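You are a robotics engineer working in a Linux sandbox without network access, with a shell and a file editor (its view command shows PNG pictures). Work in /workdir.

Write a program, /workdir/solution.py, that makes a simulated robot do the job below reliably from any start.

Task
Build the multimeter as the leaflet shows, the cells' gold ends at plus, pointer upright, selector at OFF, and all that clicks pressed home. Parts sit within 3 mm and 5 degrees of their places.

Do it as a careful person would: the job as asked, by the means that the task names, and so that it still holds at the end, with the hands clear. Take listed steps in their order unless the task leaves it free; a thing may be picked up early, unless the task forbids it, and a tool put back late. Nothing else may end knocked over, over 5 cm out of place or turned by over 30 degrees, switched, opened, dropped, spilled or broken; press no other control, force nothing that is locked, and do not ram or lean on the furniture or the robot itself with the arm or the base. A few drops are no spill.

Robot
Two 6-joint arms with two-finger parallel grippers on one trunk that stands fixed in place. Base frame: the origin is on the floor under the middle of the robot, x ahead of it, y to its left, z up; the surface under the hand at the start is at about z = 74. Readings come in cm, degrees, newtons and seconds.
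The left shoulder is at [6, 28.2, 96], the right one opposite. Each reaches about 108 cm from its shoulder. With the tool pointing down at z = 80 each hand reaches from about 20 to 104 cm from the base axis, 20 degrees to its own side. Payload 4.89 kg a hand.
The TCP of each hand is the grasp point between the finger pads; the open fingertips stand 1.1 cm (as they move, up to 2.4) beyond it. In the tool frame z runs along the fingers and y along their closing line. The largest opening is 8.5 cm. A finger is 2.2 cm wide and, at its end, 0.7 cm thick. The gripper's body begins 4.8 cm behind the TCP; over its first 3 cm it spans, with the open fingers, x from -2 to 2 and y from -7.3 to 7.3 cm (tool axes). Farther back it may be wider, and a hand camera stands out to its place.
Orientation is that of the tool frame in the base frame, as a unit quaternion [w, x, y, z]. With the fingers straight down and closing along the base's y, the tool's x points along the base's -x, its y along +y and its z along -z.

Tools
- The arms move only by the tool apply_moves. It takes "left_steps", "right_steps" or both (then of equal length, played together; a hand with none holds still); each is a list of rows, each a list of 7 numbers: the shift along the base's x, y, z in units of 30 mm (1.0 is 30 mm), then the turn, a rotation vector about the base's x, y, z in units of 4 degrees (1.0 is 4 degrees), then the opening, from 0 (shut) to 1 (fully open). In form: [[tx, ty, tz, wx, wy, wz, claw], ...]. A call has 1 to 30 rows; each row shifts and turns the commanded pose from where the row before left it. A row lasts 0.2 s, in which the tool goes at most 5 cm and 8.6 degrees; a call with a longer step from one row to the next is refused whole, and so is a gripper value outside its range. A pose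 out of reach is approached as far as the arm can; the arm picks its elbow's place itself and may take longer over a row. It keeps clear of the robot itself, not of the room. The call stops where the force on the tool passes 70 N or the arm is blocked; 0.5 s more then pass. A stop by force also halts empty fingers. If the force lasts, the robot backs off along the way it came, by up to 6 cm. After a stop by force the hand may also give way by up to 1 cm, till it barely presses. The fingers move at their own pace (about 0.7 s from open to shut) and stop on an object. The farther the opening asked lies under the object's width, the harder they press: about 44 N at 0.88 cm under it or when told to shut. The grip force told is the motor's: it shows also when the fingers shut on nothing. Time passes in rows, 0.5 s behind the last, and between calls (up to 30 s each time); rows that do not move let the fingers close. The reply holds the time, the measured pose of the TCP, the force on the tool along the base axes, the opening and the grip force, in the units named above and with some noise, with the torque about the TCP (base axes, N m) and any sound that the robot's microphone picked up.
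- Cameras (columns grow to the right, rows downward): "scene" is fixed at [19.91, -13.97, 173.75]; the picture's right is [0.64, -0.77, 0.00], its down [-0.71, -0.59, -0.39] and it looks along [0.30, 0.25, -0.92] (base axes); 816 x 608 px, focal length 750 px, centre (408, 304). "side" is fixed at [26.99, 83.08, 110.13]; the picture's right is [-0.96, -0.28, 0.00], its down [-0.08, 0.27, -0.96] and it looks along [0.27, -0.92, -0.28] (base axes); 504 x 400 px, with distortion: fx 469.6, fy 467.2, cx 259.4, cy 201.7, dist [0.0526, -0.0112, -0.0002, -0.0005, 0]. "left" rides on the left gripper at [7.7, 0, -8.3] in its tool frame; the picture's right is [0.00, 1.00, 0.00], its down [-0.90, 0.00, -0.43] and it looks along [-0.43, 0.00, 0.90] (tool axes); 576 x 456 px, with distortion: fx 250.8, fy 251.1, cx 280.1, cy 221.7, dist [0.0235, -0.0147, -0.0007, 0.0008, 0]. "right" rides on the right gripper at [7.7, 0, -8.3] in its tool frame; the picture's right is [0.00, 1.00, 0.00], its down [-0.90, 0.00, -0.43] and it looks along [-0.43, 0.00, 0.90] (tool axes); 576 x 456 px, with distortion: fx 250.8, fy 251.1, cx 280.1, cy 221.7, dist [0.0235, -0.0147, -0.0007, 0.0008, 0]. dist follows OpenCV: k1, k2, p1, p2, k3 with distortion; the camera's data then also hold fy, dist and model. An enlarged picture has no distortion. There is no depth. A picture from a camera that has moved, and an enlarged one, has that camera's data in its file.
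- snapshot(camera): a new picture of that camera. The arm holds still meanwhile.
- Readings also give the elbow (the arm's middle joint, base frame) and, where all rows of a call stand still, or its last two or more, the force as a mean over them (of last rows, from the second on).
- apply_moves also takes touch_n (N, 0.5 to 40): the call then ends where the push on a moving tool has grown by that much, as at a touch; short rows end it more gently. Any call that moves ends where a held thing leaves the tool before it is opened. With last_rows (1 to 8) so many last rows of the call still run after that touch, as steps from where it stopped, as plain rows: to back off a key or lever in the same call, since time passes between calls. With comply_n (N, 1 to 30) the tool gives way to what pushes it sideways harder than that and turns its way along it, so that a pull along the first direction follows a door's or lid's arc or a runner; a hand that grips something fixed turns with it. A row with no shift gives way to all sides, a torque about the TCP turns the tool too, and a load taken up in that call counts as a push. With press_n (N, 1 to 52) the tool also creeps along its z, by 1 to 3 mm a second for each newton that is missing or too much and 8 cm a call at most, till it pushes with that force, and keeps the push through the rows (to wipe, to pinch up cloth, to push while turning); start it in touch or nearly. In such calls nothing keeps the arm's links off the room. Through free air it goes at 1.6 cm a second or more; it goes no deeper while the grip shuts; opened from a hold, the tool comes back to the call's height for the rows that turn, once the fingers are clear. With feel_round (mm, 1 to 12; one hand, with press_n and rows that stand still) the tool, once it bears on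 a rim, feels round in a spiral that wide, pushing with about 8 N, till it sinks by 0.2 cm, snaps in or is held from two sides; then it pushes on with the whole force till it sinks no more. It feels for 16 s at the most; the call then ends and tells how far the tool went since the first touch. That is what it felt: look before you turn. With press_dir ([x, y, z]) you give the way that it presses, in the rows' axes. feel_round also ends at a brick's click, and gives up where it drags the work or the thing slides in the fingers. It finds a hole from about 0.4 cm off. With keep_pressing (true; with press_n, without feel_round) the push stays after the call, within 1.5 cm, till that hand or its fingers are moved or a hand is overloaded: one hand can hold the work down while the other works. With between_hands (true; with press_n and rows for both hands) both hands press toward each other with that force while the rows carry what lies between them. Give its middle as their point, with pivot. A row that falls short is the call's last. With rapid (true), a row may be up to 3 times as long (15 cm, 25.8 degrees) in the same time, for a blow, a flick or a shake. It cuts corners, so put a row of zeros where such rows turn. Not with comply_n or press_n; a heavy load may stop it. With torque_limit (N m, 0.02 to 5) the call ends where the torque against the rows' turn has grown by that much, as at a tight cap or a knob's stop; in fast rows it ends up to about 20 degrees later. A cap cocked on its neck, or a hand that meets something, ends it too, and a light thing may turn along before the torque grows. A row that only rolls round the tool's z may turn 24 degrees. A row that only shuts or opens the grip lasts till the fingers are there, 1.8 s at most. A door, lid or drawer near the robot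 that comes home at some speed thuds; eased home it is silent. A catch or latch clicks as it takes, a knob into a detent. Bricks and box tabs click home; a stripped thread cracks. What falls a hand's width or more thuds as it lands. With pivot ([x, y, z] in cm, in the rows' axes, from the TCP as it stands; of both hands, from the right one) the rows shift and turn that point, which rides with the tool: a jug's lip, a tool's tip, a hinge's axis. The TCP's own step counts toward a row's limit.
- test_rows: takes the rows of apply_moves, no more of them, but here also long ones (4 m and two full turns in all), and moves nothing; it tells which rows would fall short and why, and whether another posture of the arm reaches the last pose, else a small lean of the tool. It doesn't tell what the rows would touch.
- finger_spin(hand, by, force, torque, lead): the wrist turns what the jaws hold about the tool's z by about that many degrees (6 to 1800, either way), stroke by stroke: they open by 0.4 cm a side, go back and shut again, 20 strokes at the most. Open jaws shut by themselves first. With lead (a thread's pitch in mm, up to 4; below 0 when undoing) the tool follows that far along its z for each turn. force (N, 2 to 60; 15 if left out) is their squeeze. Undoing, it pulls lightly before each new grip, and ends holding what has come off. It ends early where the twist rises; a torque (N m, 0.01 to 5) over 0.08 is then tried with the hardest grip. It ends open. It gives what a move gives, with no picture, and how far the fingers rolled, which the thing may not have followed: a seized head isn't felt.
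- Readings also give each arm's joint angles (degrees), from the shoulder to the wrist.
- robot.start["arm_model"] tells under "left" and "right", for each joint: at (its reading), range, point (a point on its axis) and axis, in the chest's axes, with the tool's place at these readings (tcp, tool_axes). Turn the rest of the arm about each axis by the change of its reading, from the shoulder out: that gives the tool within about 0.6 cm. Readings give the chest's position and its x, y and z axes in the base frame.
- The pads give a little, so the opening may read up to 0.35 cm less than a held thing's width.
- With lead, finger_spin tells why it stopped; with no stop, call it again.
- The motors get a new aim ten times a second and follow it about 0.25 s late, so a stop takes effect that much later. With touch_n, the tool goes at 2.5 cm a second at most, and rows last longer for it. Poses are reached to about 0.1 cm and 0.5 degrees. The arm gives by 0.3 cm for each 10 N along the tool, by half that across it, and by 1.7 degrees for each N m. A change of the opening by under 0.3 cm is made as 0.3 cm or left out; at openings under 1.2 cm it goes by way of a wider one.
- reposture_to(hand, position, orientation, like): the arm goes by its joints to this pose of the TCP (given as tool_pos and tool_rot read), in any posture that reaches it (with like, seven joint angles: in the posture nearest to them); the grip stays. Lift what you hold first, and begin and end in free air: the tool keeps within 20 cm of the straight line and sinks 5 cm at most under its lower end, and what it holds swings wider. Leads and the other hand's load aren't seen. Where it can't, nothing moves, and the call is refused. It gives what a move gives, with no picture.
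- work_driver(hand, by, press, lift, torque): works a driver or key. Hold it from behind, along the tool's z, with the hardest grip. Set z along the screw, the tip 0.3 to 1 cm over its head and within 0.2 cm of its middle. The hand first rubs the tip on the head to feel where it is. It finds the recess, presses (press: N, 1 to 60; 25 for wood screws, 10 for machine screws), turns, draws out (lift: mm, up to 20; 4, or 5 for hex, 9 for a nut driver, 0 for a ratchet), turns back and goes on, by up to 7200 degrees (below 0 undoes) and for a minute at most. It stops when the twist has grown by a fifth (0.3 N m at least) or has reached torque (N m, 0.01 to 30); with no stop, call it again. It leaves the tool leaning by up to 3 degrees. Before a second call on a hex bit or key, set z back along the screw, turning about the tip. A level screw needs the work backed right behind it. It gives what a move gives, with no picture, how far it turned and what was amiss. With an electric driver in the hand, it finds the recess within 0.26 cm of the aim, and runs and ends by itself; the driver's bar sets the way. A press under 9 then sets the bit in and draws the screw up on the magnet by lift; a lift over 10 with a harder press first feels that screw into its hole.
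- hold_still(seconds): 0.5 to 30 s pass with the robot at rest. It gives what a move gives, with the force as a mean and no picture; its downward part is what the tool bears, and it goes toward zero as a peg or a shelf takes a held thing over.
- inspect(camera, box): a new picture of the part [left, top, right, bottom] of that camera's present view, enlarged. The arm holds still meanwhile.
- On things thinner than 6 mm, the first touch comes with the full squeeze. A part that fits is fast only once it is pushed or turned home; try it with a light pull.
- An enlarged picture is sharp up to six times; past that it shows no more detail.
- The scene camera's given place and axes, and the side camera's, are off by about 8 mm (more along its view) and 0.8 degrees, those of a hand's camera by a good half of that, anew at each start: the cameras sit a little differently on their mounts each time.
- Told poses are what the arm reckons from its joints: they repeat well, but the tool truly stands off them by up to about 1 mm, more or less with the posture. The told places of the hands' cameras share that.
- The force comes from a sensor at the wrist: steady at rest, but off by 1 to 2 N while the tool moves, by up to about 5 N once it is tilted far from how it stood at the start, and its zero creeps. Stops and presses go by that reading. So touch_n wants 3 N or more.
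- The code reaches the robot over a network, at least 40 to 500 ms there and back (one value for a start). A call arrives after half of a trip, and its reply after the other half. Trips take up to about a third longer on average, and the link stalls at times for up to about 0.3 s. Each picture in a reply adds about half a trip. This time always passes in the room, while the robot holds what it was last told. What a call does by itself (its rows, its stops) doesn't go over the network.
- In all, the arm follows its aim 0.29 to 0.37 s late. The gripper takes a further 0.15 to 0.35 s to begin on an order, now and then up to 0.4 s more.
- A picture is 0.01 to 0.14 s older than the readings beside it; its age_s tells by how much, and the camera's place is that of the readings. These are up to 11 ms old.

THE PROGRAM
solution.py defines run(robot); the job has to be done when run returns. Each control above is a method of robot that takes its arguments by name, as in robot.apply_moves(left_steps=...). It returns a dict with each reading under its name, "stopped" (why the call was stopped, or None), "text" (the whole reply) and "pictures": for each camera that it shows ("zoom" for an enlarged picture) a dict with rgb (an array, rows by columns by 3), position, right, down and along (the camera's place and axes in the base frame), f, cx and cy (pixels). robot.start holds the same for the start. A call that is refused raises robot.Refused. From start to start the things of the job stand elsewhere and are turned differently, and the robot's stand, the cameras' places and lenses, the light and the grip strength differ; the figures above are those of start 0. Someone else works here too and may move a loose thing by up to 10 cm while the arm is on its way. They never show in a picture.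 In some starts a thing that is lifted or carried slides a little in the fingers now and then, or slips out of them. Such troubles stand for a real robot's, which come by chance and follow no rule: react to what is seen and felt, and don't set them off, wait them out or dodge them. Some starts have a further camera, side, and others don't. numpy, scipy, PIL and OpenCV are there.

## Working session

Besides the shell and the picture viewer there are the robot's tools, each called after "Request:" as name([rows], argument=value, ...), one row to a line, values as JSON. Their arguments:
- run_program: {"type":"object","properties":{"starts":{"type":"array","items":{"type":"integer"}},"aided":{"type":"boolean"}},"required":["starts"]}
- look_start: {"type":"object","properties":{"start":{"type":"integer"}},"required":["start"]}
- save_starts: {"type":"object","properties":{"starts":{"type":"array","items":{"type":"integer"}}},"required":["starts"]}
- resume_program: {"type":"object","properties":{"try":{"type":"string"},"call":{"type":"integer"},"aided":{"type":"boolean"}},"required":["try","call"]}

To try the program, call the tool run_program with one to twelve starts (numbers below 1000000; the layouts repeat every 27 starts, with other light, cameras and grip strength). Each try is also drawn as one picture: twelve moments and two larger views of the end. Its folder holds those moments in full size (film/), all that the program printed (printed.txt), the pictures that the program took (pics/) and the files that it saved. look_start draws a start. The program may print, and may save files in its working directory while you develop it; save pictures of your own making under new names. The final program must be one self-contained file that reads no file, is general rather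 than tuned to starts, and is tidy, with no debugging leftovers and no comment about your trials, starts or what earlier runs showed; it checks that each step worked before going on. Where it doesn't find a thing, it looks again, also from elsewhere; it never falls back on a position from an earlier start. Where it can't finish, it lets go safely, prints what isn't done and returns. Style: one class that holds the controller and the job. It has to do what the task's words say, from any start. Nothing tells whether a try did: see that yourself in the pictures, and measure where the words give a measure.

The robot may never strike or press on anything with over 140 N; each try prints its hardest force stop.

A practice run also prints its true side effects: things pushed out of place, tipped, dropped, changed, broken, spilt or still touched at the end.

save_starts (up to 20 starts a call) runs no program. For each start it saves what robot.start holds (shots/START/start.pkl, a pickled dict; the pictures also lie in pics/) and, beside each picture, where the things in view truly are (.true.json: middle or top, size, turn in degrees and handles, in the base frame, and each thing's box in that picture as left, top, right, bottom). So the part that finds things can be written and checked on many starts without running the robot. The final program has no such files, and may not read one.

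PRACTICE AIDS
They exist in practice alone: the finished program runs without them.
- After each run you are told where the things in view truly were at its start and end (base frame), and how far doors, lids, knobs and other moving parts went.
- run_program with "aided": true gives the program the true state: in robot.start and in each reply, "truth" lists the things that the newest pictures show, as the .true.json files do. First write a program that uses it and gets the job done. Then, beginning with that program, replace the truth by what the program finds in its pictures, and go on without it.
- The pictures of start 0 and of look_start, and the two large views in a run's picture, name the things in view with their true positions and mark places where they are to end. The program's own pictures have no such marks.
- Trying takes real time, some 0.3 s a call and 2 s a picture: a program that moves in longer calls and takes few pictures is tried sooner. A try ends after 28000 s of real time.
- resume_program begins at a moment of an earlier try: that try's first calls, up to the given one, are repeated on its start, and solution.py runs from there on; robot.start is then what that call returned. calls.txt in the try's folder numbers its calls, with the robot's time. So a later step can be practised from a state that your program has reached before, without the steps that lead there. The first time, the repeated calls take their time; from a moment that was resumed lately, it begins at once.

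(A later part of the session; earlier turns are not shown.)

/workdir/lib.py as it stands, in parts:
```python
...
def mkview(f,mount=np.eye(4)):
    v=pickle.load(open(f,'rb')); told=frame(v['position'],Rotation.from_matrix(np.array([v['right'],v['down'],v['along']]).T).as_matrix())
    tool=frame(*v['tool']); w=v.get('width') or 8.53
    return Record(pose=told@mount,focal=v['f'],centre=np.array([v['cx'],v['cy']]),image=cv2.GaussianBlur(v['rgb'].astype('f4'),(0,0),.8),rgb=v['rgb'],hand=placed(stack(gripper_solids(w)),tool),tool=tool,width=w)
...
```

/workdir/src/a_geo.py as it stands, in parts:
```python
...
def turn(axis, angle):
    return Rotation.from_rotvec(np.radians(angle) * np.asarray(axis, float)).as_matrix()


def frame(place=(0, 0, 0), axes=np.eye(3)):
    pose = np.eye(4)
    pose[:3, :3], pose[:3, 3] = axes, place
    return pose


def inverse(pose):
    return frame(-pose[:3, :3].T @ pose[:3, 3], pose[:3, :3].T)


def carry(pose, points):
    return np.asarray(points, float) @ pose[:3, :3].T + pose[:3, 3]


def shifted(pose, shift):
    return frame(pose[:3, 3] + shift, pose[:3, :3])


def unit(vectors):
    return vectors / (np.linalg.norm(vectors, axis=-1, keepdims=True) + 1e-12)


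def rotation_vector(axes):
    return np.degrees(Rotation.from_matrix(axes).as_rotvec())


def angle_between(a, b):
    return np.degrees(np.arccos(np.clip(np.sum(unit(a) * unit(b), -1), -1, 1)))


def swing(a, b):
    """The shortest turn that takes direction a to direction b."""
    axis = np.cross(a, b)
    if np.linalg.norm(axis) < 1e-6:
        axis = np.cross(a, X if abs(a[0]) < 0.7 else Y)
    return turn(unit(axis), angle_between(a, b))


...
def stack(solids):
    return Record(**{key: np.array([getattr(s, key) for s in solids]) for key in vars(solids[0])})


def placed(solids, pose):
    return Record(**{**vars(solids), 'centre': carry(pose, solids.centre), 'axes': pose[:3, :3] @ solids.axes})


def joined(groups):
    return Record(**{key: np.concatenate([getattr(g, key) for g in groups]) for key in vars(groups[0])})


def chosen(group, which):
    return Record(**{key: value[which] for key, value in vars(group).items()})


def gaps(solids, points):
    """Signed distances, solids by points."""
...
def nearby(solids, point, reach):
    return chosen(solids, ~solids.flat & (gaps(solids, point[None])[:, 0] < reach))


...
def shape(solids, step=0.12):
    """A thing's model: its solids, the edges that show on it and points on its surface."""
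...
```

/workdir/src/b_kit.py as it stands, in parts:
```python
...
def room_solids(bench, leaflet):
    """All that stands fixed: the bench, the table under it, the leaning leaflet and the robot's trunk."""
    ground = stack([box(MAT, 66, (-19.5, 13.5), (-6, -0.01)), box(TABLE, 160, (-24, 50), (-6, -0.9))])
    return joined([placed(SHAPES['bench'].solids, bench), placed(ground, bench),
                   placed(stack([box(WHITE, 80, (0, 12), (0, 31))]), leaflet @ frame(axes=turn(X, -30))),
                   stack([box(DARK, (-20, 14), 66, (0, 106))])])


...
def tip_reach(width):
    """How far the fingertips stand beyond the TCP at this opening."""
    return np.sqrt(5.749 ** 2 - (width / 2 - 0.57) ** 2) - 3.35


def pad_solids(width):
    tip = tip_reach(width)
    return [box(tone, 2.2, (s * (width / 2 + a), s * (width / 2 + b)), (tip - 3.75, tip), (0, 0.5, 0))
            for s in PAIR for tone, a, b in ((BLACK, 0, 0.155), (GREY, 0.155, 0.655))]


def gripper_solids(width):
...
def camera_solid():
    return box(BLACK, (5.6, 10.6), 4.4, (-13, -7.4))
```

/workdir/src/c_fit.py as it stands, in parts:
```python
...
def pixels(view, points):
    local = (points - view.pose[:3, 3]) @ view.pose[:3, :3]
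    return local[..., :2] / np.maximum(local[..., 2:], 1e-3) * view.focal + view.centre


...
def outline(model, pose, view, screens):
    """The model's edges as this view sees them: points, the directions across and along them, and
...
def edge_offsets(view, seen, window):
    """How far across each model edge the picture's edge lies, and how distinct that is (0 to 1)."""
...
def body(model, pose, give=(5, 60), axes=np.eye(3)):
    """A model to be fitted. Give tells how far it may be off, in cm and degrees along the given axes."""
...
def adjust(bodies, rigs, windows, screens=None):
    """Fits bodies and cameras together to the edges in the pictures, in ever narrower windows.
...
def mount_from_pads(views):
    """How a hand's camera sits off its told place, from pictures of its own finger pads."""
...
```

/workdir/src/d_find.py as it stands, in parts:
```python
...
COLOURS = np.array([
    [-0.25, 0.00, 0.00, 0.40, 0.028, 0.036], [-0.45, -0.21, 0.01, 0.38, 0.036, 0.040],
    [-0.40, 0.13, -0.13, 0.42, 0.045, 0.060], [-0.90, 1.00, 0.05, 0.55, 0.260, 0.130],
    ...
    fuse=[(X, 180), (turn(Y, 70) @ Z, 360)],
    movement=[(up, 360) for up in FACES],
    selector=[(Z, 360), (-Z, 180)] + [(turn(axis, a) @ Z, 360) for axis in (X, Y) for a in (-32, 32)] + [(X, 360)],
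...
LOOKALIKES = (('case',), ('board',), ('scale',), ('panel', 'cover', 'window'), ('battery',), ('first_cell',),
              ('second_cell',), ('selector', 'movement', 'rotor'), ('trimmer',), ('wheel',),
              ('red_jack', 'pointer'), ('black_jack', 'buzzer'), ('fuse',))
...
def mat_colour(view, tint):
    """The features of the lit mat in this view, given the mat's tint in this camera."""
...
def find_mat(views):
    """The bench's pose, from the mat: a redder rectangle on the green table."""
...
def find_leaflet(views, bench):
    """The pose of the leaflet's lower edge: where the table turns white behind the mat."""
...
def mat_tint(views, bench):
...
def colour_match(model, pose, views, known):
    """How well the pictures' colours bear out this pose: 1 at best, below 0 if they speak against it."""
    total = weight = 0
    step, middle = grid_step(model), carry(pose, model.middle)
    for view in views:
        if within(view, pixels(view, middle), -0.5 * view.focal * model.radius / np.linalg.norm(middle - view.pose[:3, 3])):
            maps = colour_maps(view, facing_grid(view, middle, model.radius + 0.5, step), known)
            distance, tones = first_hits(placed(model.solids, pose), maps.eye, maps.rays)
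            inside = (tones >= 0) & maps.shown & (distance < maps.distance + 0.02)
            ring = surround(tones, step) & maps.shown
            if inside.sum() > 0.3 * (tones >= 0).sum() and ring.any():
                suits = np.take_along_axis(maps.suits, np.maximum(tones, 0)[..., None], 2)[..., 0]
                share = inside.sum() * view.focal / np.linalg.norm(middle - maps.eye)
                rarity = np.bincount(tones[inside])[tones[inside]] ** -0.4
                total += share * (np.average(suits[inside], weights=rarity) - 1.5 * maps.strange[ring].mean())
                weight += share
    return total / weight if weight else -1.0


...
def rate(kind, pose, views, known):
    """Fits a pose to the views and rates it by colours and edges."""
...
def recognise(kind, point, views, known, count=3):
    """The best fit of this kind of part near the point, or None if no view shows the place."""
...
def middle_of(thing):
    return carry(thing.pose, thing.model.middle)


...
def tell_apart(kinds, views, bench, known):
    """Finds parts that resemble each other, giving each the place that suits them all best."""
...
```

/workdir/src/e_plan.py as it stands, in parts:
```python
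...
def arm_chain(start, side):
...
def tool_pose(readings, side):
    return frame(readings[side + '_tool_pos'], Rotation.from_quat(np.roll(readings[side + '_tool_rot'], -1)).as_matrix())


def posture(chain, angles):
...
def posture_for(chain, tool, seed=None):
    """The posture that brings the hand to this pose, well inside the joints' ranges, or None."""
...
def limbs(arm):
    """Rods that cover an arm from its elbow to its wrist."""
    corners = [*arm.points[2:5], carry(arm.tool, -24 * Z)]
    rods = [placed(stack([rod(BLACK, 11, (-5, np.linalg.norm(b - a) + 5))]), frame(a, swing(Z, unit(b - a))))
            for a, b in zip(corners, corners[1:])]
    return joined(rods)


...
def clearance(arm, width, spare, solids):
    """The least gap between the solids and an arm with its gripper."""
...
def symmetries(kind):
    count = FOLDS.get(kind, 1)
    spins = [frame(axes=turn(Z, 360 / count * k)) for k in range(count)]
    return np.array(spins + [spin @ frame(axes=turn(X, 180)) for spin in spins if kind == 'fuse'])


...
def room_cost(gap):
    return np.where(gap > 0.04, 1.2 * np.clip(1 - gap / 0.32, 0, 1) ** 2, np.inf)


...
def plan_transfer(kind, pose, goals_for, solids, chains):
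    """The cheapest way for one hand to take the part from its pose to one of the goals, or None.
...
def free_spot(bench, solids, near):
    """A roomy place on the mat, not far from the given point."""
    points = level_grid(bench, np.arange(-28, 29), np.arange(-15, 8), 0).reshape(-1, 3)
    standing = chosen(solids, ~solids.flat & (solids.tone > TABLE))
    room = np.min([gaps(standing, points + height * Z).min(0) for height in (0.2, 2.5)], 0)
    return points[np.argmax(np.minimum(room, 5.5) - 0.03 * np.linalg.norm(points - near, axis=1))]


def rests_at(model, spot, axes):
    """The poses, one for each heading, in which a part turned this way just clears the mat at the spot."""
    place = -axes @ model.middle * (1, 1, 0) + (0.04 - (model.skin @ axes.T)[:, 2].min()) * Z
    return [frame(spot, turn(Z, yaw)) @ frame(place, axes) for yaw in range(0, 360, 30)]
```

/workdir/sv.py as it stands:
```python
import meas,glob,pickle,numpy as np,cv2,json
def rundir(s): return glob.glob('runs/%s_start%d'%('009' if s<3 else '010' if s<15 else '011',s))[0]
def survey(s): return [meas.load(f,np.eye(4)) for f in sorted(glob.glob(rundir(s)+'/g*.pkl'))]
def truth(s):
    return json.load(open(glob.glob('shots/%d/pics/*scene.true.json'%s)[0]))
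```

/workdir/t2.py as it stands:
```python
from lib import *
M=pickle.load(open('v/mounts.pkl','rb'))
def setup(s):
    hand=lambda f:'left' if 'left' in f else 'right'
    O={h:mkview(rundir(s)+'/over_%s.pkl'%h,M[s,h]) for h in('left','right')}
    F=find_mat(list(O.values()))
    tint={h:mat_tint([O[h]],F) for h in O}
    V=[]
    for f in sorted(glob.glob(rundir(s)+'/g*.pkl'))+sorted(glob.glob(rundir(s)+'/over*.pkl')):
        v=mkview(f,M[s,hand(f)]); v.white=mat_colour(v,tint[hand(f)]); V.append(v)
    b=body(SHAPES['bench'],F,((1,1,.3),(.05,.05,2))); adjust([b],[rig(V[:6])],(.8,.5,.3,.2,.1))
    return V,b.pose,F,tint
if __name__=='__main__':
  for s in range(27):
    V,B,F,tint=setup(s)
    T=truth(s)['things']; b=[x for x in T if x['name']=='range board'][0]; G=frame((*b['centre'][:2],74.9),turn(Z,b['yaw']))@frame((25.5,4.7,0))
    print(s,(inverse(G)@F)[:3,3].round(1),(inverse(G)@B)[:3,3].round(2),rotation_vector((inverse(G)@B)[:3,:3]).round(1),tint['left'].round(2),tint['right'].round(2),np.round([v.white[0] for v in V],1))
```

View /workdir/v/a.png

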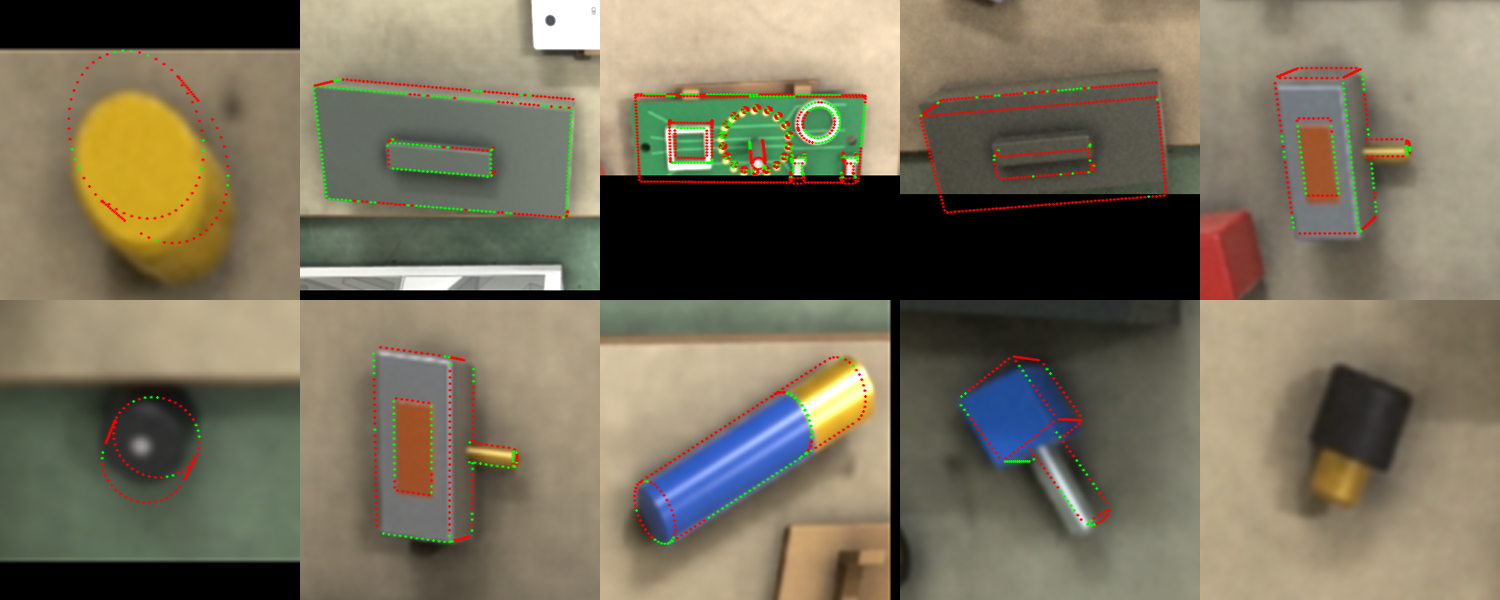

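```bash
cd /workdir; sed -i 's/    \[-0.25, 0.00, 0.00, 0.40, 0.028, 0.036\]/    [-0.22, 0.00, 0.00, 0.33, 0.028, 0.036]/' src/d_find.py
python3 - <<'E'
p='/workdir/src/a_geo.py'; s=open(p).read()
s+='''

def merged(pieces):
    """One model made of several, each at its pose. It turns about the first one's middle."""
    edges = [Record(**{**vars(model.edges), 'core': carry(pose, model.edges.core),
                       **{key: getattr(model.edges, key) @ pose[:3, :3].T for key in ('tangent', 'one', 'two')}})
             for model, pose in pieces]
    return Record(solids=joined([placed(model.solids, pose) for model, pose in pieces]), edges=joined(edges),
                  middle=pieces[0][0].middle)
'''
open(p,'w').write(s)
E
cat > src/f_job.py <<'E'


# ---------------------------------------------------------------- the job

def seat(base, place, entry, axes=np.eye(3)):
    """Where a part sits on its base, and how far above that it first meets it."""
    return Record(base=base, pose=frame(place, axes), entry=entry)


ALONG_X = turn(Y, 90)
# The leaflet's steps, in order.
SEATS = dict(
    first_cell=seat('case', (-2.7, -6.85, 1.38), 1.3, ALONG_X), second_cell=seat('case', (2.7, -6.85, 1.38), 1.3, ALONG_X),
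    movement=seat('case', (0, 4.6, 0.4), 0.55), battery=seat('case', (0, -4.5, 0.4), 0.65),
    board=seat('case', (0, 0, 1.2), 0.75), trimmer=seat('board', (2.7, 0, 0.3), 0.4),
    buzzer=seat('board', (-3.1, -1.0, 0.3), 0.4), fuse=seat('board', (-3.45, 1.2, 0.99), 0.35, ALONG_X),
    rotor=seat('board', (-0.3, 0, 0.3), 3.0), scale=seat('case', (0, 5.6, 2.2), 0.9),
    pointer=seat('movement', (0, -0.4, 2.05), 0.65), panel=seat('case', (0, 0, 0.4), 4.1),
    window=seat('case', (0, 5.55, 0.4), 3.3), cover=seat('case', (0, -5.55, 0.4), 3.3),
    red_jack=seat('panel', (4.6, 1.3, 2.5), 0.7), black_jack=seat('panel', (4.6, -1.3, 2.5), 0.7),
    wheel=seat('trimmer', (0, 0, 2.1), 0.9), selector=seat('board', (-0.3, 0, 2.4), 0.9))
SIDES = ('left', 'right')
DOWN = turn(Y, 180)
FINE = (0.2, 0.14, 0.1, 0.07, 0.05, 0.04)


def other(side):
    return SIDES[side == 'left']


def rows_along(start, poses, opening, pace):
    rows = []
    for pose in poses:
        shift, spin = pose[:3, 3] - start[:3, 3], rotation_vector(pose[:3, :3] @ start[:3, :3].T)
        count = int(np.ceil(max(np.linalg.norm(shift) / pace, np.linalg.norm(spin) / 8, 0.1)))
        rows += [[*(shift / 3 / count), *(spin / 4 / count), opening]] * count
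        start = pose
    return rows


def camera_pose(picture):
    axes = np.array([picture[key] for key in ('right', 'down', 'along')]).T
    return frame(picture['position'], Rotation.from_matrix(axes).as_matrix())


def nearest_equivalent(kind, goal, pose):
    """Of the poses that are as good as the goal, the one closest to the given pose."""
    goals = goal @ symmetries(kind)
    goal = goals[np.argmax(np.sum(goals[:, :3, :3] * pose[:3, :3], (1, 2)))]
    return frame(goal[:3, 3], swing(pose[:3, 2], goal[:3, 2]) @ pose[:3, :3]) if FOLDS.get(kind, 1) > 4 else goal


def levelled(model, pose):
    """The pose without the small lean that a fit leaves on a part that lies flat."""
    middle, limit = carry(pose, model.middle), np.degrees(0.12 / model.radius) + 0.5
    upright = np.argmax(np.abs(pose[2, :3]))
    axis = pose[:3, upright] * np.sign(pose[2, upright])
    options = (swing(axis, Z), swing(pose[:3, 2], unit(pose[:3, 2] * (1, 1, 0))))
    for spin in options[:1 + (upright != 2)]:
        if np.linalg.norm(rotation_vector(spin)) < limit:
            return frame(middle + spin @ (pose[:3, 3] - middle), spin @ pose[:3, :3])
    return pose


class MeterBuilder:
    """Finds the kit's parts with the hand cameras and fits them one by one. While one hand sets a
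    part in, the other one looks on from the side."""

    def __init__(self, robot):
        self.robot, self.readings = robot, robot.start
        self.hands = {}
        for side in SIDES:
            picture = robot.start['pictures'][side]
            self.hands[side] = Record(
                chain=arm_chain(robot.start, side), camera=inverse(self.tool(side)) @ camera_pose(picture), mount=np.eye(4),
                focal=picture['f'], centre=np.array([picture['cx'], picture['cy']]), size=np.array(picture['rgb'].shape[1::-1]),
                tint=None, opening=1.0, load=None)
        self.bench = self.leaflet = None
        self.parts, self.seated = {}, ['case']

    # ------------------------------------------------------------ readings and what is known of the room

    def tool(self, side):
        return tool_pose(self.readings, side)

    def width(self, side):
        return float(np.clip(self.readings[side + '_width'], 0, FULL_WIDTH))

    def arm(self, side):
        chain = self.hands[side].chain
        return posture(chain, np.array(self.readings[side + '_joint angles'])[chain.real])

    def gripper(self, side):
        return placed(stack(gripper_solids(self.width(side))), self.tool(side))

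    def arm_solids(self, side):
        return joined([self.gripper(side), placed(stack([camera_solid()]), self.tool(side)), limbs(self.arm(side))])

    def solids(self, *without):
        return joined([room_solids(self.bench, self.leaflet)] + [
            placed(SHAPES[kind].solids, pose) for kind, pose in self.parts.items() if kind not in without])

    def middle(self, kind):
        return carry(self.parts[kind], SHAPES[kind].middle)

    def seat_of(self, kind):
        return self.parts[SEATS[kind].base] @ SEATS[kind].pose

    # ------------------------------------------------------------ moving

    def play(self, rows, **options):
        """Plays rows for one or both hands. Tells why the robot stopped early, if it did."""
        length = max(len(some) for some in rows.values())
        rows = {side + '_steps': [[float(v) for v in row] for row in some + [[0] * 6 + some[-1][6:]] * (length - len(some))]
                for side, some in rows.items()}
        for first in range(0, length, 30):
            self.readings = self.robot.apply_moves(**{key: some[first:first + 30] for key, some in rows.items()}, **options)
            if self.readings['stopped']:
                return self.readings['stopped']
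        return None

    def follow(self, paths, pace=4.0):
        stop = self.play({side: rows_along(self.tool(side), poses, self.hands[side].opening, pace) for side, poses in paths.items()})
        if stop:
            raise RuntimeError(stop)

    def shift(self, side, way, pace=1.0, **options):
        return self.play({side: rows_along(np.eye(4), [frame(way)], self.hands[side].opening, pace)}, **options)

    def set_width(self, side, width):
        self.hands[side].opening = float(np.clip(width / FULL_WIDTH, 0, 1))
        self.shift(side, 0 * Z)

    def lower(self, side, depth, gentle=1.0, touch=4.0):
        """Goes straight down, the last stretch slowly, and ends at a touch."""
        path = [frame(-max(depth - gentle, 0) * Z), frame(-depth * Z)]
        opening = self.hands[side].opening
        rows = rows_along(np.eye(4), path[:1], opening, 0.5) + rows_along(path[0], path[1:], opening, 0.1)
        return self.play({side: rows}, touch_n=touch)

    def route(self, side, goal):
        """The lowest free way to the goal: up, across and down."""
        hand, start, here = self.hands[side], self.tool(side), self.arm(side)
        there = posture_for(hand.chain, goal)
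        if there is None:
            return None
        count = 2 + int(max(np.linalg.norm((goal - start)[:2, 3]) / 4, np.abs(there.angles - here.angles).max() / 15))
        shares = np.linspace(0, 1, count)
        axes = [posture(hand.chain, here.angles + share * (there.angles - here.angles)).tool[:3, :3] for share in shares]
        axes[0], axes[-1] = start[:3, :3], goal[:3, :3]
        partner = self.arm_solids(other(side))
        solids = joined([self.solids(hand.load and hand.load.kind), partner])
        solids, width = chosen(solids, ~solids.flat), max(self.width(side), hand.opening * FULL_WIDTH)
        cargo = carry(inverse(hand.load.hold), SHAPES[hand.load.kind].skin[::3]) if hand.load else np.zeros((1, 3))

        def free(poses, solids, margin):
            arm = here
            for pose in poses:
                arm = posture_for(hand.chain, pose, arm.angles)
                if not arm or min(clearance(arm, width, 0, solids), gaps(solids, carry(pose, cargo)).min()) < margin:
                    return False
            return True

        for rise in (0, 1, 2, 3.5, 5.5, 8, 12, 17, 23):
            height = max(start[2, 3], goal[2, 3]) + rise
            across = [frame((*(start + share * (goal - start))[:2, 3], height), turned) for share, turned in zip(shares, axes)]
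            if free(across, solids, 0.9):
                legs = [[shifted(end, lift * Z) for lift in np.arange(4, height - end[2, 3], 4)] for end in (start, goal)]
                if all(free(leg, partner, 0.9) for leg in legs):
                    return across[:1] + across + across[-1:] + [goal]
        return None

    def travel(self, side, goal):
        path = self.route(side, goal)
        if path is None:
            raise RuntimeError(f'no free way for the {side} hand')
        self.follow({side: path}, 3.0 if self.hands[side].load else 4.5)

    def parking(self, side):
        return frame(carry(self.bench, (42 * PAIR[side == 'right'], -5, 27)), DOWN)

    def park(self, side):
        if np.linalg.norm((self.tool(side) - self.parking(side))[:3, 3]) > 2:
            self.travel(side, self.parking(side))

    # ------------------------------------------------------------ looking

    def picture(self, side, corners):
        hand = self.hands[side]
        self.readings = self.robot.inspect(camera=side, box=[int(round(v)) for v in corners])
        shot = self.readings['pictures']['zoom']
        view = Record(side=side, pose=camera_pose(shot) @ hand.mount, focal=shot['f'], centre=np.array([shot['cx'], shot['cy']]),
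                      image=cv2.GaussianBlur(shot['rgb'].astype('f4'), (0, 0), 0.8),
                      hand=joined([self.gripper(side), self.arm_solids(other(side))]))
        if hand.tint is not None:
            view.white = mat_colour(view, hand.tint)
        return view

    def look(self, side, point, half):
        """An enlarged picture that shows about so far on each side of the point."""
        hand = self.hands[side]
        whole = Record(pose=self.tool(side) @ hand.camera @ hand.mount, focal=hand.focal, centre=hand.centre)
        depth = (point - whole.pose[:3, 3]) @ whole.pose[:3, 2]
        extent = hand.size / 2 * np.clip(half * hand.focal / depth / (hand.size[1] / 2), 1 / 6, 0.99)
        middle = np.clip(pixels(whole, point), extent, hand.size - extent)
        return self.picture(side, [*(middle - extent), *(middle + extent)])

    def above(self, point, height, yaw):
        """The pose of a downward tool whose camera stands this high over the point."""
        axes = turn(Z, yaw) @ DOWN
        return frame(point + height * Z - axes @ CAMERA, axes)

    def calibrate(self):
        """Finds how each camera sits, from the finger pads, and then the mat and the leaflet."""
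        self.follow({side: [shifted(self.tool(side), (116 - self.tool(side)[2, 3]) * Z), frame((44, y, 118), DOWN)]
                     for side, y in zip(SIDES, (22, -22))})
        pad_views = {side: [] for side in SIDES}
        for opening, corners in ((0.3, (205, 225, 355, 343)), (1.0, (140, 215, 420, 390))):
            for hand in self.hands.values():
                hand.opening = opening
            self.play({side: [[0] * 6 + [opening]] for side in SIDES})
            for side in SIDES:
                view = self.picture(side, corners)
                view.marks = [body(shape(pad_solids(self.width(side)), 0.1), self.tool(side))]
                pad_views[side].append(view)
        for side, hand in self.hands.items():
            hand.mount = mount_from_pads(pad_views[side])[1]
            for view in pad_views[side]:
                view.pose = view.pose @ hand.mount
        views = [self.picture(side, (60, 0, 500, 340)) for side in SIDES]
        self.bench = find_mat(views)
        self.leaflet = find_leaflet(views, self.bench)
        for view in views:
            self.hands[view.side].tint = mat_tint([view], self.bench)
        return pad_views['left'] + pad_views['right']

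    def survey(self, height=33, yaw=75):
        """Pictures of the whole bench from above, half of them with the hands turned round."""
        views = []
        for x, y, way in ((-28, -13, -1), (-9, -13, -1), (-9, 5, 1), (-28, 5, 1)):
            goals = {side: self.above(carry(self.bench, (x + beside, y, 0)), height, way * yaw) for side, beside in zip(SIDES, (0, 37))}
            halfway = {side: frame((goal + self.tool(side))[:3, 3] / 2, DOWN) for side, goal in goals.items()}
            self.follow({side: [halfway[side]] * bool(np.trace(goal[:3, :3] @ self.tool(side)[:3, :3].T) < 1) + [goal]
                         for side, goal in goals.items()})
            views += [self.picture(side, (148, 0, 412, 208)) for side in SIDES]
        return views

    def identify(self, views, groups):
        for kinds in groups:
            kinds = [kind for kind in kinds if kind not in self.parts]
            for fit in tell_apart(kinds, views, self.bench, self.solids()) if kinds else []:
                self.parts[fit.kind] = levelled(fit.model, fit.pose)

    def tune(self, views):
        """Refines the cameras' mounts together with the bench and the large parts."""
        bodies = [body(SHAPES[kind], pose, ((0.5, 0.5, 0.1), (0.3, 0.3, 3))) for kind, pose in self.parts.items()]
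        bodies.append(body(SHAPES['bench'], self.bench, ((0.5, 0.5, 0.1), (0.05, 0.05, 1))))
        rigs = [rig([view for view in views if view.side == side], (0.3, 0.6)) for side in SIDES]
        adjust(bodies, rigs, (0.4, 0.3) + FINE)
        self.bench = levelled(SHAPES['bench'], bodies[-1].pose)
        self.parts = {kind: thing.pose for kind, thing in zip(self.parts, bodies)}
        for side, cameras in zip(SIDES, rigs):
            self.hands[side].mount = self.hands[side].mount @ cameras.offset
        for view in views:
            view.pose = view.pose @ rigs[SIDES.index(view.side)].offset

    def get_ready(self):
        pad_views = self.calibrate()
        views = self.survey()
        bench = body(SHAPES['bench'], self.bench, ((1, 1, 0.05), (0.05, 0.05, 2)))
        adjust([bench], [rig(views)], (0.8, 0.5, 0.3, 0.2))
        self.bench = bench.pose
        self.identify(views, LOOKALIKES[:4])
        self.tune(views + pad_views)
        self.identify(views, LOOKALIKES)
        for side in SIDES:
            self.park(side)

    def look_closely(self, kind):
        """Looks at a loose part from straight above, and brings it and its neighbours up to date."""
        point, model = self.middle(kind), SHAPES[kind]
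        side = SIDES[int(carry(inverse(self.bench), point)[0] > 0)]
        self.park(other(side))
        self.hands[side].opening = 1.0
        self.travel(side, self.above(point, 20, 0))
        view = self.look(side, point, model.radius + 3.5)
        known = self.solids(kind)
        fits = [rate(kind, self.parts[kind], [view], known), recognise(kind, point, [view], known)]
        fit = max(fits, key=lambda thing: thing.merit + 0.05 * (thing is fits[0]))
        if fit.merit < 0.4:
            raise RuntimeError(f'the {kind} is not where it was')
        self.parts[kind] = levelled(model, fit.pose)
        return view

    # ------------------------------------------------------------ handling a part

    def plan(self, kind):
        """A transfer that brings the part to its seat or, failing that, nearer to lying as it has to."""
        model, pose, goal = SHAPES[kind], self.parts[kind], self.seat_of(kind)
        solids, chains = self.solids(kind), {side: hand.chain for side, hand in self.hands.items()}
        up = goal[2, :3]
        tilt = min(angle_between(same[2, :3], up) for same in pose @ symmetries(kind))
        pinned = kind.endswith('jack')

        def seats(_):
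            lifts = [lift for lift in (0, 0.15, 0.3) if lift < SEATS[kind].entry - 0.15]
            poses = np.array([shifted(same, lift * Z) for lift in lifts for same in goal @ symmetries(kind)])
            return poses, np.repeat(2 * np.array(lifts), len(poses) // len(lifts)), 2.0

        def rests(grasp):
            closing, stand = grasp.axes[:, 1], swing(up, Z)
            ways = [(stand @ turn(closing, a), 0.012 * abs(a)) for a in (0, -12, 12, -24, 24) if not pinned]
            ways += [(stand @ turn(closing, a), 1.5) for a in (-105, -90, 90, 105) if tilt > 110 or pinned]
            ways += [(swing(same[2, :3], Z), 3.0) for same in [pose] if not pinned]
            poses = np.array([rests_at(model, spot, axes) for axes, _ in ways])
            return poses.reshape(-1, 4, 4), np.repeat([cost for _, cost in ways], poses.shape[1]), 1.0

        plan = plan_transfer(kind, pose, seats, solids, chains) if tilt < 55 or pinned else None
        if plan:
            plan.final = True
            return plan
        spot = free_spot(self.bench, solids, self.middle(kind))
        plan = plan_transfer(kind, pose, rests, solids, chains)
        if plan is None:
            raise RuntimeError(f'no grip on the {kind}')
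        plan.final = False
        return plan

    def pick(self, kind, plan, top_view):
        side, model, hand = plan.side, SHAPES[kind], self.hands[plan.side]
        goal = plan.take.part @ plan.hold
        spare = next((s for s in (0.6, 0.45, 0.3) if clearance(plan.take.arm, plan.width, s, self.solids(kind)) > min(plan.take.gap, 0.25) - 0.05), SPARE)
        self.park(other(side))
        hand.opening = (plan.width + 2 * spare) / FULL_WIDTH
        height = carry(self.parts[kind], model.skin)[:, 2].max() + 1.5 - carry(goal, tip_reach(plan.width) * Z)[2]
        self.travel(side, shifted(goal, height * Z))
        view = self.look(side, self.middle(kind), model.radius + 1.5)
        thing = body(model, plan.take.part, (0.2, 5))
        adjust([thing], [rig([view]), rig([top_view], (0.03, 0.1))], FINE, nearby(self.solids(kind), self.middle(kind), model.radius + 6))
        if thing.match < 0.4:
            raise RuntimeError(f'the {kind} is not where it was')
        self.parts[kind] = levelled(model, thing.pose)
        goal = self.parts[kind] @ plan.hold
        self.follow({side: [shifted(goal, height * Z)]})
        if self.lower(side, self.tool(side)[2, 3] - goal[2, 3], 0.6):
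            self.shift(side, 0.15 * Z)
        self.set_width(side, plan.width - 0.9)
        if abs(self.width(side) - plan.width + 0.12) > 0.35:
            raise RuntimeError(f'the fingers did not close on the {kind}')
        hand.load = Record(kind=kind, hold=shifted(plan.hold, plan.hold[:3, :3] @ ((inverse(goal) @ self.tool(side))[:3, 3] * (1, 0, 1))), width=plan.width)
        self.follow({side: [shifted(self.tool(side), 1.5 * Z)]}, 0.5)

    def release(self, side):
        """Opens the fingers a little and draws them up."""
        hand = self.hands[side]
        load, hand.load = hand.load, None
        self.parts[load.kind] = self.tool(side) @ inverse(load.hold)
        self.set_width(side, load.width + 2 * SPARE)
        top = carry(self.parts[load.kind], SHAPES[load.kind].skin)[:, 2].max()
        rise = top + 1.8 - carry(self.tool(side), tip_reach(load.width) * Z)[2]
        self.follow({side: [shifted(self.tool(side), rise * Z)]}, 0.6)

    def put_down(self, plan):
        side, load = plan.side, self.hands[plan.side].load
        goal = plan.put.part @ load.hold
        self.travel(side, shifted(goal, 2 * Z))
        self.lower(side, self.tool(side)[2, 3] - goal[2, 3] + 0.1, 0.6)
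        self.release(side)

    def watch(self, side, kind, pose):
        """Brings the free hand to where its camera sees the held part from another direction."""
        model, helper = SHAPES[kind], other(side)
        point, outward = carry(pose, model.middle), PAIR[helper == 'left']
        first = unit(carry(self.tool(side), CAMERA) - point)
        screens = joined([self.solids(kind), self.arm_solids(side)])
        screens, options = chosen(screens, ~screens.flat), []
        for bearing, slope in itertools.product(range(20, 141, 15), (28, 40, 55)):
            way = turn(Z, bearing * outward) @ turn(Y, -slope) @ X
            eye = Record(pose=frame(point + 33 * way, swing(Z, -way)), focal=1, centre=np.full(2, 50), image=np.zeros((99, 99)))
            shown = len(outline(model, pose, eye, screens).points) / len(model.edges.core)
            options.append((-(shown + 0.02) * np.linalg.norm(np.cross(way, first)), way))
        self.hands[helper].opening = 1.0
        for _, way in sorted(options, key=lambda option: option[0]):
            for roll in (0, 60, -60, 110, -110):
                sideways = unit(np.cross(Z, way))
                axes = np.array([np.cross(sideways, -way), sideways, -way]).T @ turn(Z, roll)
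                arm = posture_for(self.hands[helper].chain, frame(point + 33 * way - axes @ CAMERA, axes))
                if arm and min(clearance(shifted_arm, FULL_WIDTH, 0, screens) for shifted_arm in [arm]) > 3:
                    path = self.route(helper, arm.tool)
                    if path:
                        self.follow({helper: path}, 4.5)
                        return
        raise RuntimeError('no place to look on from')

    def sight(self, side, kind, thing):
        """Fits a part and the meter to both hands' pictures, in the frame of the working hand's camera."""
        model = SHAPES[kind]
        views = [self.look(hand, middle_of(thing), model.radius + 2.2) for hand in (side, other(side))]
        case = self.parts['case']
        pieces = [(SHAPES[name], inverse(case) @ self.parts[name]) for name in self.seated]
        meter = body(merged(pieces), case, ((0.3, 0.3, 0.08), (0.2, 0.2, 1)))
        rigs = [rig(views[:1]), rig(views[1:], (0.1, 0.3))]
        adjust([meter, thing], rigs, (0.3,) + FINE)
        for name, (_, pose) in zip(self.seated, pieces):
            self.parts[name] = meter.pose @ pose
        return thing

    def align(self, side, height):
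        """Brings the held part right over its seat, at this height."""
        load = self.hands[side].load
        for _ in range(4):
            tool = self.tool(side)
            thing = self.sight(side, load.kind, body(SHAPES[load.kind], tool @ inverse(load.hold), ((0.2, 0.1, 0.2), (1.5, 6, 1.5)), tool[:3, :3]))
            load.hold = inverse(thing.pose) @ tool
            goal = shifted(nearest_equivalent(load.kind, self.seat_of(load.kind), thing.pose), height * Z)
            error = np.linalg.norm((carry(goal, SHAPES[load.kind].skin) - carry(thing.pose, SHAPES[load.kind].skin))[:, :2], axis=1).max()
            self.follow({side: [goal @ load.hold]}, 0.5)
            if error < 0.08:
                return

    def insert(self, kind, plan):
        side, load, entry = plan.side, self.hands[plan.side].load, SEATS[kind].entry
        goal = nearest_equivalent(kind, self.seat_of(kind), plan.put.part)
        lift = (plan.put.part - goal)[2, 3]
        self.travel(side, shifted(goal, (entry + 0.6) * Z) @ load.hold)
        self.watch(side, kind, shifted(goal, (entry + 0.6) * Z))
        self.align(side, entry + 0.3)
        self.lower(side, entry + 0.3 - lift + 0.1, 1.0, 6)
        self.push(side, kind)
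        self.release(side)
        thing = self.sight(side, kind, body(SHAPES[kind], self.parts[kind], (0.3, 5)))
        self.parts[kind] = thing.pose
        self.seated.append(kind)

    def push(self, side, kind):
        for force in (15, 30, 45):
            self.shift(side, 0 * Z, press_n=force, press_dir=[0, 0, -1])
        self.shift(side, 1.2 * Z, 0.3)

    def fit(self, kind):
        for _ in range(4):
            view = self.look_closely(kind)
            plan = self.plan(kind)
            self.pick(kind, plan, view)
            if plan.final:
                self.insert(kind, plan)
                return
            self.put_down(plan)

    def build(self):
        self.get_ready()
        for kind in SEATS:
            self.fit(kind)


def run(robot):
    MeterBuilder(robot).build()
E
cat > t9.py <<'E'
from lib import *
start=pickle.load(open('shots/0/start.pkl','rb'))
for s in map(int,sys.argv[1:]):
    start=pickle.load(open('shots/%d/start.pkl'%s,'rb'))
    m=MeterBuilder(Record(start=start)); m.bench,m.leaflet,P=pickle.load(open('v/found%d.pkl'%s,'rb')); m.parts={k:levelled(SHAPES[k],p) for k,p in P.items()}
    out=[]
    for k in SEATS:
        if k not in m.parts: m.parts[k]=m.seat_of(k); out.append(k+':missing'); continue
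        line=''
        for n in range(4):
            t0=time.time()
            try: p=m.plan(k)
            except RuntimeError as e: line+=' FAIL'; break
            lean=lambda a:angle_between(a.arm.tool[:3,2],-Z)
            line+=' %s%.1f %s %.0f/%.0f g%.2f/%.2f'%('S' if p.final else 'R',p.cost,p.side[0],lean(p.take),lean(p.put),p.take.gap,p.put.gap)+(' %.0fs'%(time.time()-t0) if time.time()-t0>5 else '')
            if p.final: break
            q=p.put.part; up=np.argmax(np.abs(q[2,:3])); A=swing(q[:3,up]*np.sign(q[2,up]),Z)@q[:3,:3]; c=carry(q,SHAPES[k].middle)
            m.parts[k]=frame(c*(1,1,0)+m.bench[2,3]*Z-A@SHAPES[k].middle*(1,1,0)-(SHAPES[k].skin@A.T)[:,2].min()*Z,A)
        if len(sys.argv)==2 or not p.final or n>0 or p.cost>1.2: out.append(k+':'+line)
        m.parts[k]=m.seat_of(k)
    print(s,('\n' if len(sys.argv)==2 else ' | ').join(out),flush=True)
E
export OMP_NUM_THREADS=1 OPENBLAS_NUM_THREADS=1; time python3 t9.py 4
```

```text
4 first_cell: S1.4 r 19/10 g0.26/0.28
second_cell: S1.5 r 16/10 g0.19/0.29
movement: R1.4 l 20/46 g1.22/0.09 S0.0 l 0/0 g0.92/0.47
battery: S0.0 l 0/0 g0.95/0.51
board: S1.2 l 20/20 g0.58/0.25
trimmer: R3.4 r 20/20 g0.25/0.44 8s R0.9 r 10/56 g0.44/0.27 S0.1 r 0/0 g0.80/0.43
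buzzer: S0.1 r 0/0 g0.52/0.26
fuse: S1.6 l 5/33 g0.54/0.13 5s
rotor: S0.0 r 0/0 g0.30/0.33
scale: S0.2 l 0/0 g0.57/0.26
pointer: R2.5 l 20/55 g0.23/0.94 R0.8 l 10/56 g1.30/0.33 S0.3 l 0/0 g0.34/0.31
panel: S0.3 r 0/0 g2.27/0.32
window: S0.2 r 0/0 g3.57/0.34
cover: S0.2 l 0/0 g3.21/0.71
red_jack: S3.0 l 20/70 g0.09/0.23
black_jack: S2.8 r 50/40 g0.23/0.16
wheel: S0.1 r 0/0 g0.36/0.35
selector: R1.9 r 40/35 g0.38/0.69 R0.6 r 40/38 g0.52/0.37 S0.1 r 0/0 g1.17/0.38
real	0m38.787s
user	0m37.568s
sys	0m1.196s
```

```bash
cd /workdir; sed -i 's/1.2 \* np.clip(1 - gap \/ 0.32, 0, 1) \*\* 2/1.2 * np.clip(1 - gap \/ 0.24, 0, 1) ** 2/' src/e_plan.py
cat > dev.py <<'E'


# ================================================================ development only
import pickle, time, traceback, re
np.set_printoptions(precision=2, suppress=True, linewidth=200)
NAMES={'meter case':'case','block battery':'battery','switch rotor':'rotor','scale plate':'scale','round cell':'cell','battery cover':'cover','range board':'board','meter fuse':'fuse','buzzer':'buzzer','zero trimmer':'trimmer','range panel':'panel','range selector':'selector','zero wheel':'wheel','red jack':'red_jack','black jack':'black_jack'}
class Spy:
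    def __init__(s, r): s.r=r; s.start=r.start; s.Refused=r.Refused; s.n=0; s.truth={}; s.log=open('log.txt','w')
    def note(s,*a): print('#%d'%s.n,*a,file=s.log,flush=True)
    def __getattr__(s, name):
        def call(**k):
            z=getattr(s.r,name)(**k); s.n+=1
            if z.get('truth'): s.truth=z['truth']
            if name!='inspect':
                o={a:b for a,b in k.items() if 'steps' not in a}; hs=[h for h in SIDES if h+'_steps' in k] or SIDES
                extra=[l for l in z['text'].split('\n') if l and not re.match(r'(t:|left_|right_|chest)',l)]
                if o or extra or z['stopped'] or not np.any(np.array(k[hs[0]+'_steps'])[:,:6]):
                    s.note('   ',name if name!='apply_moves' else '',o or '',*[(h[0],z[h+'_tool_pos'],'F',z[h+'_contact_force'],'w',z[h+'_width'],z[h+'_finger_force']) for h in hs],extra or '')
            return z
        return call
def overlay(v,items):
    im=np.clip(v.image[...,::-1],0,255); im=(255*(im/255)**.75).astype('u1').copy()
    for k,(m,T) in enumerate(items):
        S=joined([v.hand]+[placed(chosen(a.solids,~a.solids.flat),b) for j,(a,b) in enumerate(items) if j!=k])
        s=outline(m,T,v,S)
        if len(s.points)<3: continue
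        o,d,px=edge_offsets(v,s,.04)
        for i,p in enumerate(pixels(v,s.points)): cv2.circle(im,(int(p[0]*8),int(p[1]*8)),6,(0,0,255) if abs(o[i])>.025+.6*px or d[i]<.1 else (0,255,0),-1,cv2.LINE_AA,3)
    return im
def rel(a,b):
    d=inverse(a)@b; return '%s %s'%(a[:3,:3]@d[:3,3] @ DEV.parts['case'][:3,:3], rotation_vector(b[:3,:3]@a[:3,:3].T)@DEV.parts['case'][:3,:3])
_adjust=adjust
def adjust(bodies,rigs,windows,screens=None):
    before=[b.pose for b in bodies]; views=[[Record(**vars(v)) for v in r.views] for r in rigs]; saved=[Record(**vars(b)) for b in bodies]
    _adjust(bodies,rigs,windows,screens)
    who=traceback.extract_stack()[-2].name
    if who in('pick','sight','sight_part'):
        DEV.robot.note('  fit',who,*['[%s m%.2f n%d]'%(rel(p,b.pose),b.match,b.count) for p,b in zip(before,bodies)],'cam',*['%s%s'%(r.offset[:3,3],rotation_vector(r.offset[:3,:3])) for r in rigs[1:]])
        tag='%04d_%s_%s'%(DEV.robot.n,DEV.now,who)
        ims=[cv2.resize(overlay(v,[(b.model,b.pose) for b in bodies]),(576,454)) for r in rigs for v in r.views]
        cv2.imwrite(tag+'.jpg',np.hstack(ims))
        for vs in views:
            for v in vs: v.image=v.image.astype('f2')
        if SAVE: pickle.dump(dict(views=views,bodies=saved,stiff=[r.stiffness for r in rigs],after=[b.pose for b in bodies],screens=screens,parts=dict(DEV.parts),seated=list(DEV.seated),tools={h:DEV.tool(h) for h in SIDES},widths={h:DEV.width(h) for h in SIDES}),open(tag+'.pkl','wb'))
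SAVE=True
class Dev(MeterBuilder):
    now=''
    def dump(s):
        pickle.dump(dict(parts=s.parts,seated=s.seated,bench=s.bench,leaflet=s.leaflet,hands=s.hands),open('state_%04d.pkl'%s.robot.n,'wb'))
    def get_ready(s):
        if RESUME: vars(s).update(pickle.loads(RESUME)); return
        super().get_ready(); s.robot.note('ready; bench',s.bench[:3,3],'missing',[k for k in SEATS if k not in s.parts]); s.against_truth()
    def against_truth(s,only=None):
        for t in s.robot.truth['things'] if isinstance(s.robot.truth,dict) else s.robot.truth:
            k=NAMES.get(t['name']); ks=[n for n in s.parts if n==k or k=='cell' and 'cell' in n]
            if not ks: continue
            k=min(ks,key=lambda n:np.linalg.norm(s.middle(n)-t['centre']))
            if only is None or k==only: s.robot.note('  truth',k,'err',s.middle(k)-t['centre'],'tilt %.0f vs %.0f'%(angle_between(s.parts[k][:3,2],Z),t['tilt']),'in case',carry(inverse(s.parts['case']),t['centre']))
    def fit(s,kind):
        if kind in s.seated: return
        s.now=kind; s.dump(); s.robot.note('=====',kind,'t',s.readings['t'],'cpu %.0f'%time.process_time()); r=super().fit(kind)
        if kind in s.parts: s.robot.note('  result',kind,rel(nearest_equivalent(kind,s.seat_of(kind),s.parts[kind]),s.parts[kind])); s.against_truth(kind)
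        if kind==LAST: raise KeyboardInterrupt
        return r
    def look_closely(s,kind):
        old=s.parts[kind]; v=super().look_closely(kind); s.robot.note('  close',kind,'moved',s.middle(kind)-carry(old,SHAPES[kind].middle),'tilt %.0f'%angle_between(s.parts[kind][:3,2],Z))
        cv2.imwrite('%04d_%s_top.jpg'%(s.robot.n,kind),overlay(v,[(SHAPES[kind],s.parts[kind])])); return v
    def plan(s,kind):
        p=super().plan(kind); lean=lambda a:angle_between(a.arm.tool[:3,2],-Z)
        s.robot.note('  plan %s%.1f %s lean %.0f/%.0f gap %.2f/%.2f w%.2f'%('S' if p.final else 'R',p.cost,p.side,lean(p.take),lean(p.put),p.take.gap,p.put.gap,p.width),'tip',carry(p.hold,tip_reach(p.width)*Z)); return p
def run(robot):
    global DEV
    DEV=Dev(Spy(robot))
    try: DEV.build()
    except KeyboardInterrupt: pass
    except Exception: DEV.robot.note(traceback.format_exc()); print(traceback.format_exc()[-600:])
E
cat > build.sh <<'E'
#!/bin/bash
# build.sh final | build.sh dev [LAST kind] [state.pkl]
cd /workdir; cat src/[a-f]_*.py > solution.py
if [ "$1" != final ]; then cat dev.py >> solution.py; echo "LAST='$2'" >> solution.py
 if [ -n "$3" ]; then python3 -c "import sys;print('RESUME=%r'%open('$3','rb').read())" >> solution.py; else echo "RESUME=None" >> solution.py; fi
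 [ -f extra.py ] && cat extra.py >> solution.py
fi
python3 -m py_compile solution.py
E
chmod +x build.sh; ./build.sh dev
```

```text
(no output)
```

Request:
run_program(starts=[3], aided=true)

```text
start 3: the program ran to its end; ended at 5 s after 3 calls; force stops 0; side effects: none; picture: runs/015_start3/film.png
truly, at the start (base frame, cm): meter case middle [44.1, 4.0, 76.3], turned -90.0 degrees; block battery middle [38.5, 18.2, 76.2], turned -57.0 degrees; switch rotor middle [23.1, -28.2, 74.6], turned 95.0 degrees; scale plate middle [46.8, 29.5, 76.3], turned -90.0 degrees; round cell middle [20.2, 20.2, 74.7], turned 152.0 degrees; round cell middle [27.9, 13.2, 75.6], turned -51.0 degrees; battery cover middle [53.6, 20.0, 77.0], turned -95.0 degrees; range board middle [39.4, 29.5, 77.8], turned -90.0 degrees; meter fuse middle [25.8, 0.1, 75.2], turned -12.0 degrees; buzzer middle [32.0, -4.7, 75.6], turned -31.0 degrees; zero trimmer middle [53.6, -26.4, 75.6], turned -40.0 degrees; range panel middle [43.1, -11.0, 76.5], turned -93.0 degrees; range selector middle [41.1, -23.0, 75.9], turned -93.0 degrees; zero wheel middle [49.7, -25.6, 75.6], turned -71.0 degrees; red jack middle [36.3, -17.6, 75.6], turned 136.0 degrees; black jack middle [35.4, -23.9, 75.6], turned 68.0 degrees
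truly, at the end (base frame, cm): meter case middle [44.1, 4.0, 76.3], turned -90.0 degrees; block battery middle [38.5, 18.2, 76.2], turned -57.0 degrees; switch rotor middle [23.1, -28.2, 74.6], turned 95.0 degrees; scale plate middle [46.8, 29.5, 76.3], turned -90.0 degrees; round cell middle [20.2, 20.2, 74.7], turned 152.0 degrees; round cell middle [27.9, 13.2, 75.6], turned -51.0 degrees; battery cover middle [53.6, 20.0, 77.0], turned -95.0 degrees; range board middle [39.4, 29.5, 77.8], turned -90.0 degrees; meter fuse middle [25.8, 0.1, 75.2], turned -12.0 degrees; buzzer middle [32.0, -4.7, 75.6], turned -31.0 degrees; zero trimmer middle [53.6, -26.4, 75.6], turned -40.0 degrees; range panel middle [43.1, -11.0, 76.5], turned -93.0 degrees; range selector middle [41.1, -23.0, 75.9], turned -93.0 degrees; zero wheel middle [49.7, -25.6, 75.6], turned -71.0 degrees; red jack middle [36.3, -17.6, 75.6], turned 136.0 degrees; black jack middle [35.4, -23.9, 75.6], turned 68.0 degrees
le "solution.py", line 1279, in calibrate
    view = self.picture(side, corners)
  File "solution.py", line 1250, in picture
    hand=joined([self.gripper(side), self.arm_solids(other(side))]))
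                 ~~~~~~~~~~~~^^^^^^
  File "solution.py", line 1150, in gripper
    return placed(stack(gripper_solids(self.width(side))), self.tool(side))
                                       ~~~~~~~~~~^^^^^^
  File "solution.py", line 1143, in width
    return float(np.clip(self.readings[side + '_width'], 0, FULL_WIDTH))
                         ~~~~~~~~~~~~~^^^^^^^^^^^^^^^^^
KeyError: 'left_width'
```

```bash
cd /workdir; python3 - <<'E'
p='src/f_job.py'; s=open(p).read()
s=s.replace("""        self.readings = self.robot.inspect(camera=side, box=[int(round(v)) for v in corners])
        shot = self.readings['pictures']['zoom']
""","""        shot = self.robot.inspect(camera=side, box=[int(round(v)) for v in corners])['pictures']['zoom']
""")
open(p,'w').write(s)
E
./build.sh dev
```

```text
(no output)
```

Request:
run_program(starts=[3], aided=true)

```text
start 3: the program ran to its end; ended at 96 s after 38 calls; force stops 0; side effects: none; picture: runs/016_start3/film.png
truly, at the start (base frame, cm): meter case middle [44.1, 4.0, 76.3], turned -90.0 degrees; block battery middle [38.5, 18.2, 76.2], turned -57.0 degrees; switch rotor middle [23.1, -28.2, 74.6], turned 95.0 degrees; scale plate middle [46.8, 29.5, 76.3], turned -90.0 degrees; round cell middle [20.2, 20.2, 74.7], turned 152.0 degrees; round cell middle [27.9, 13.2, 75.6], turned -51.0 degrees; battery cover middle [53.6, 20.0, 77.0], turned -95.0 degrees; range board middle [39.4, 29.5, 77.8], turned -90.0 degrees; meter fuse middle [25.8, 0.1, 75.2], turned -12.0 degrees; buzzer middle [32.0, -4.7, 75.6], turned -31.0 degrees; zero trimmer middle [53.6, -26.4, 75.6], turned -40.0 degrees; range panel middle [43.1, -11.0, 76.5], turned -93.0 degrees; range selector middle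 [41.1, -23.0, 75.9], turned -93.0 degrees; zero wheel middle [49.7, -25.6, 75.6], turned -71.0 degrees; red jack middle [36.3, -17.6, 75.6], turned 136.0 degrees; black jack middle [35.4, -23.9, 75.6], turned 68.0 degrees
truly, at the end (base frame, cm): meter case middle [44.1, 4.0, 76.3], turned -90.0 degrees; block battery middle [38.5, 18.2, 76.2], turned -57.0 degrees; switch rotor middle [23.1, -28.2, 74.6], turned 95.0 degrees; scale plate middle [46.8, 29.5, 76.3], turned -90.0 degrees; round cell middle [20.2, 20.2, 74.7], turned 152.0 degrees; round cell middle [37.2, 6.7, 76.8], turned -90.0 degrees; battery cover middle [53.6, 20.0, 77.0], turned -95.0 degrees; range board middle [39.4, 29.5, 77.8], turned -90.0 degrees; meter fuse middle [25.8, 0.1, 75.2], turned -13.0 degrees; buzzer middle [32.0, -4.7, 75.6], turned -31.0 degrees; zero trimmer middle [53.6, -26.4, 75.6], turned -40.0 degrees; range panel middle [43.1, -11.0, 76.5], turned -93.0 degrees; range selector middle [41.1, -23.0, 75.9], turned -93.0 degrees; zero wheel middle [49.7, -25.6, 75.6], turned -71.0 degrees; red jack middle [36.3, -17.6, 75.6], turned 136.0 degrees; black jack middle [35.4, -23.9, 75.6], turned 68.0 degrees
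                                             ~~~~~~~~~~~^^^^^^
  File "solution.py", line 1501, in fit
    self.insert(kind, plan)
    ~~~~~~~~~~~^^^^^^^^^^^^
  File "solution.py", line 1482, in insert
    self.align(side, entry + 0.3)
    ~~~~~~~~~~^^^^^^^^^^^^^^^^^^^
  File "solution.py", line 1472, in align
    self.follow({side: [goal @ load.hold]}, 0.5)
    ~~~~~~~~~~~^^^^^^^^^^^^^^^^^^^^^^^^^^^^^^^^^
  File "solution.py", line 1181, in follow
    raise RuntimeError(stop)
RuntimeError: stopped in row 1 (right hand): the held thing left the tool; the commanded pose is now the measured one
```

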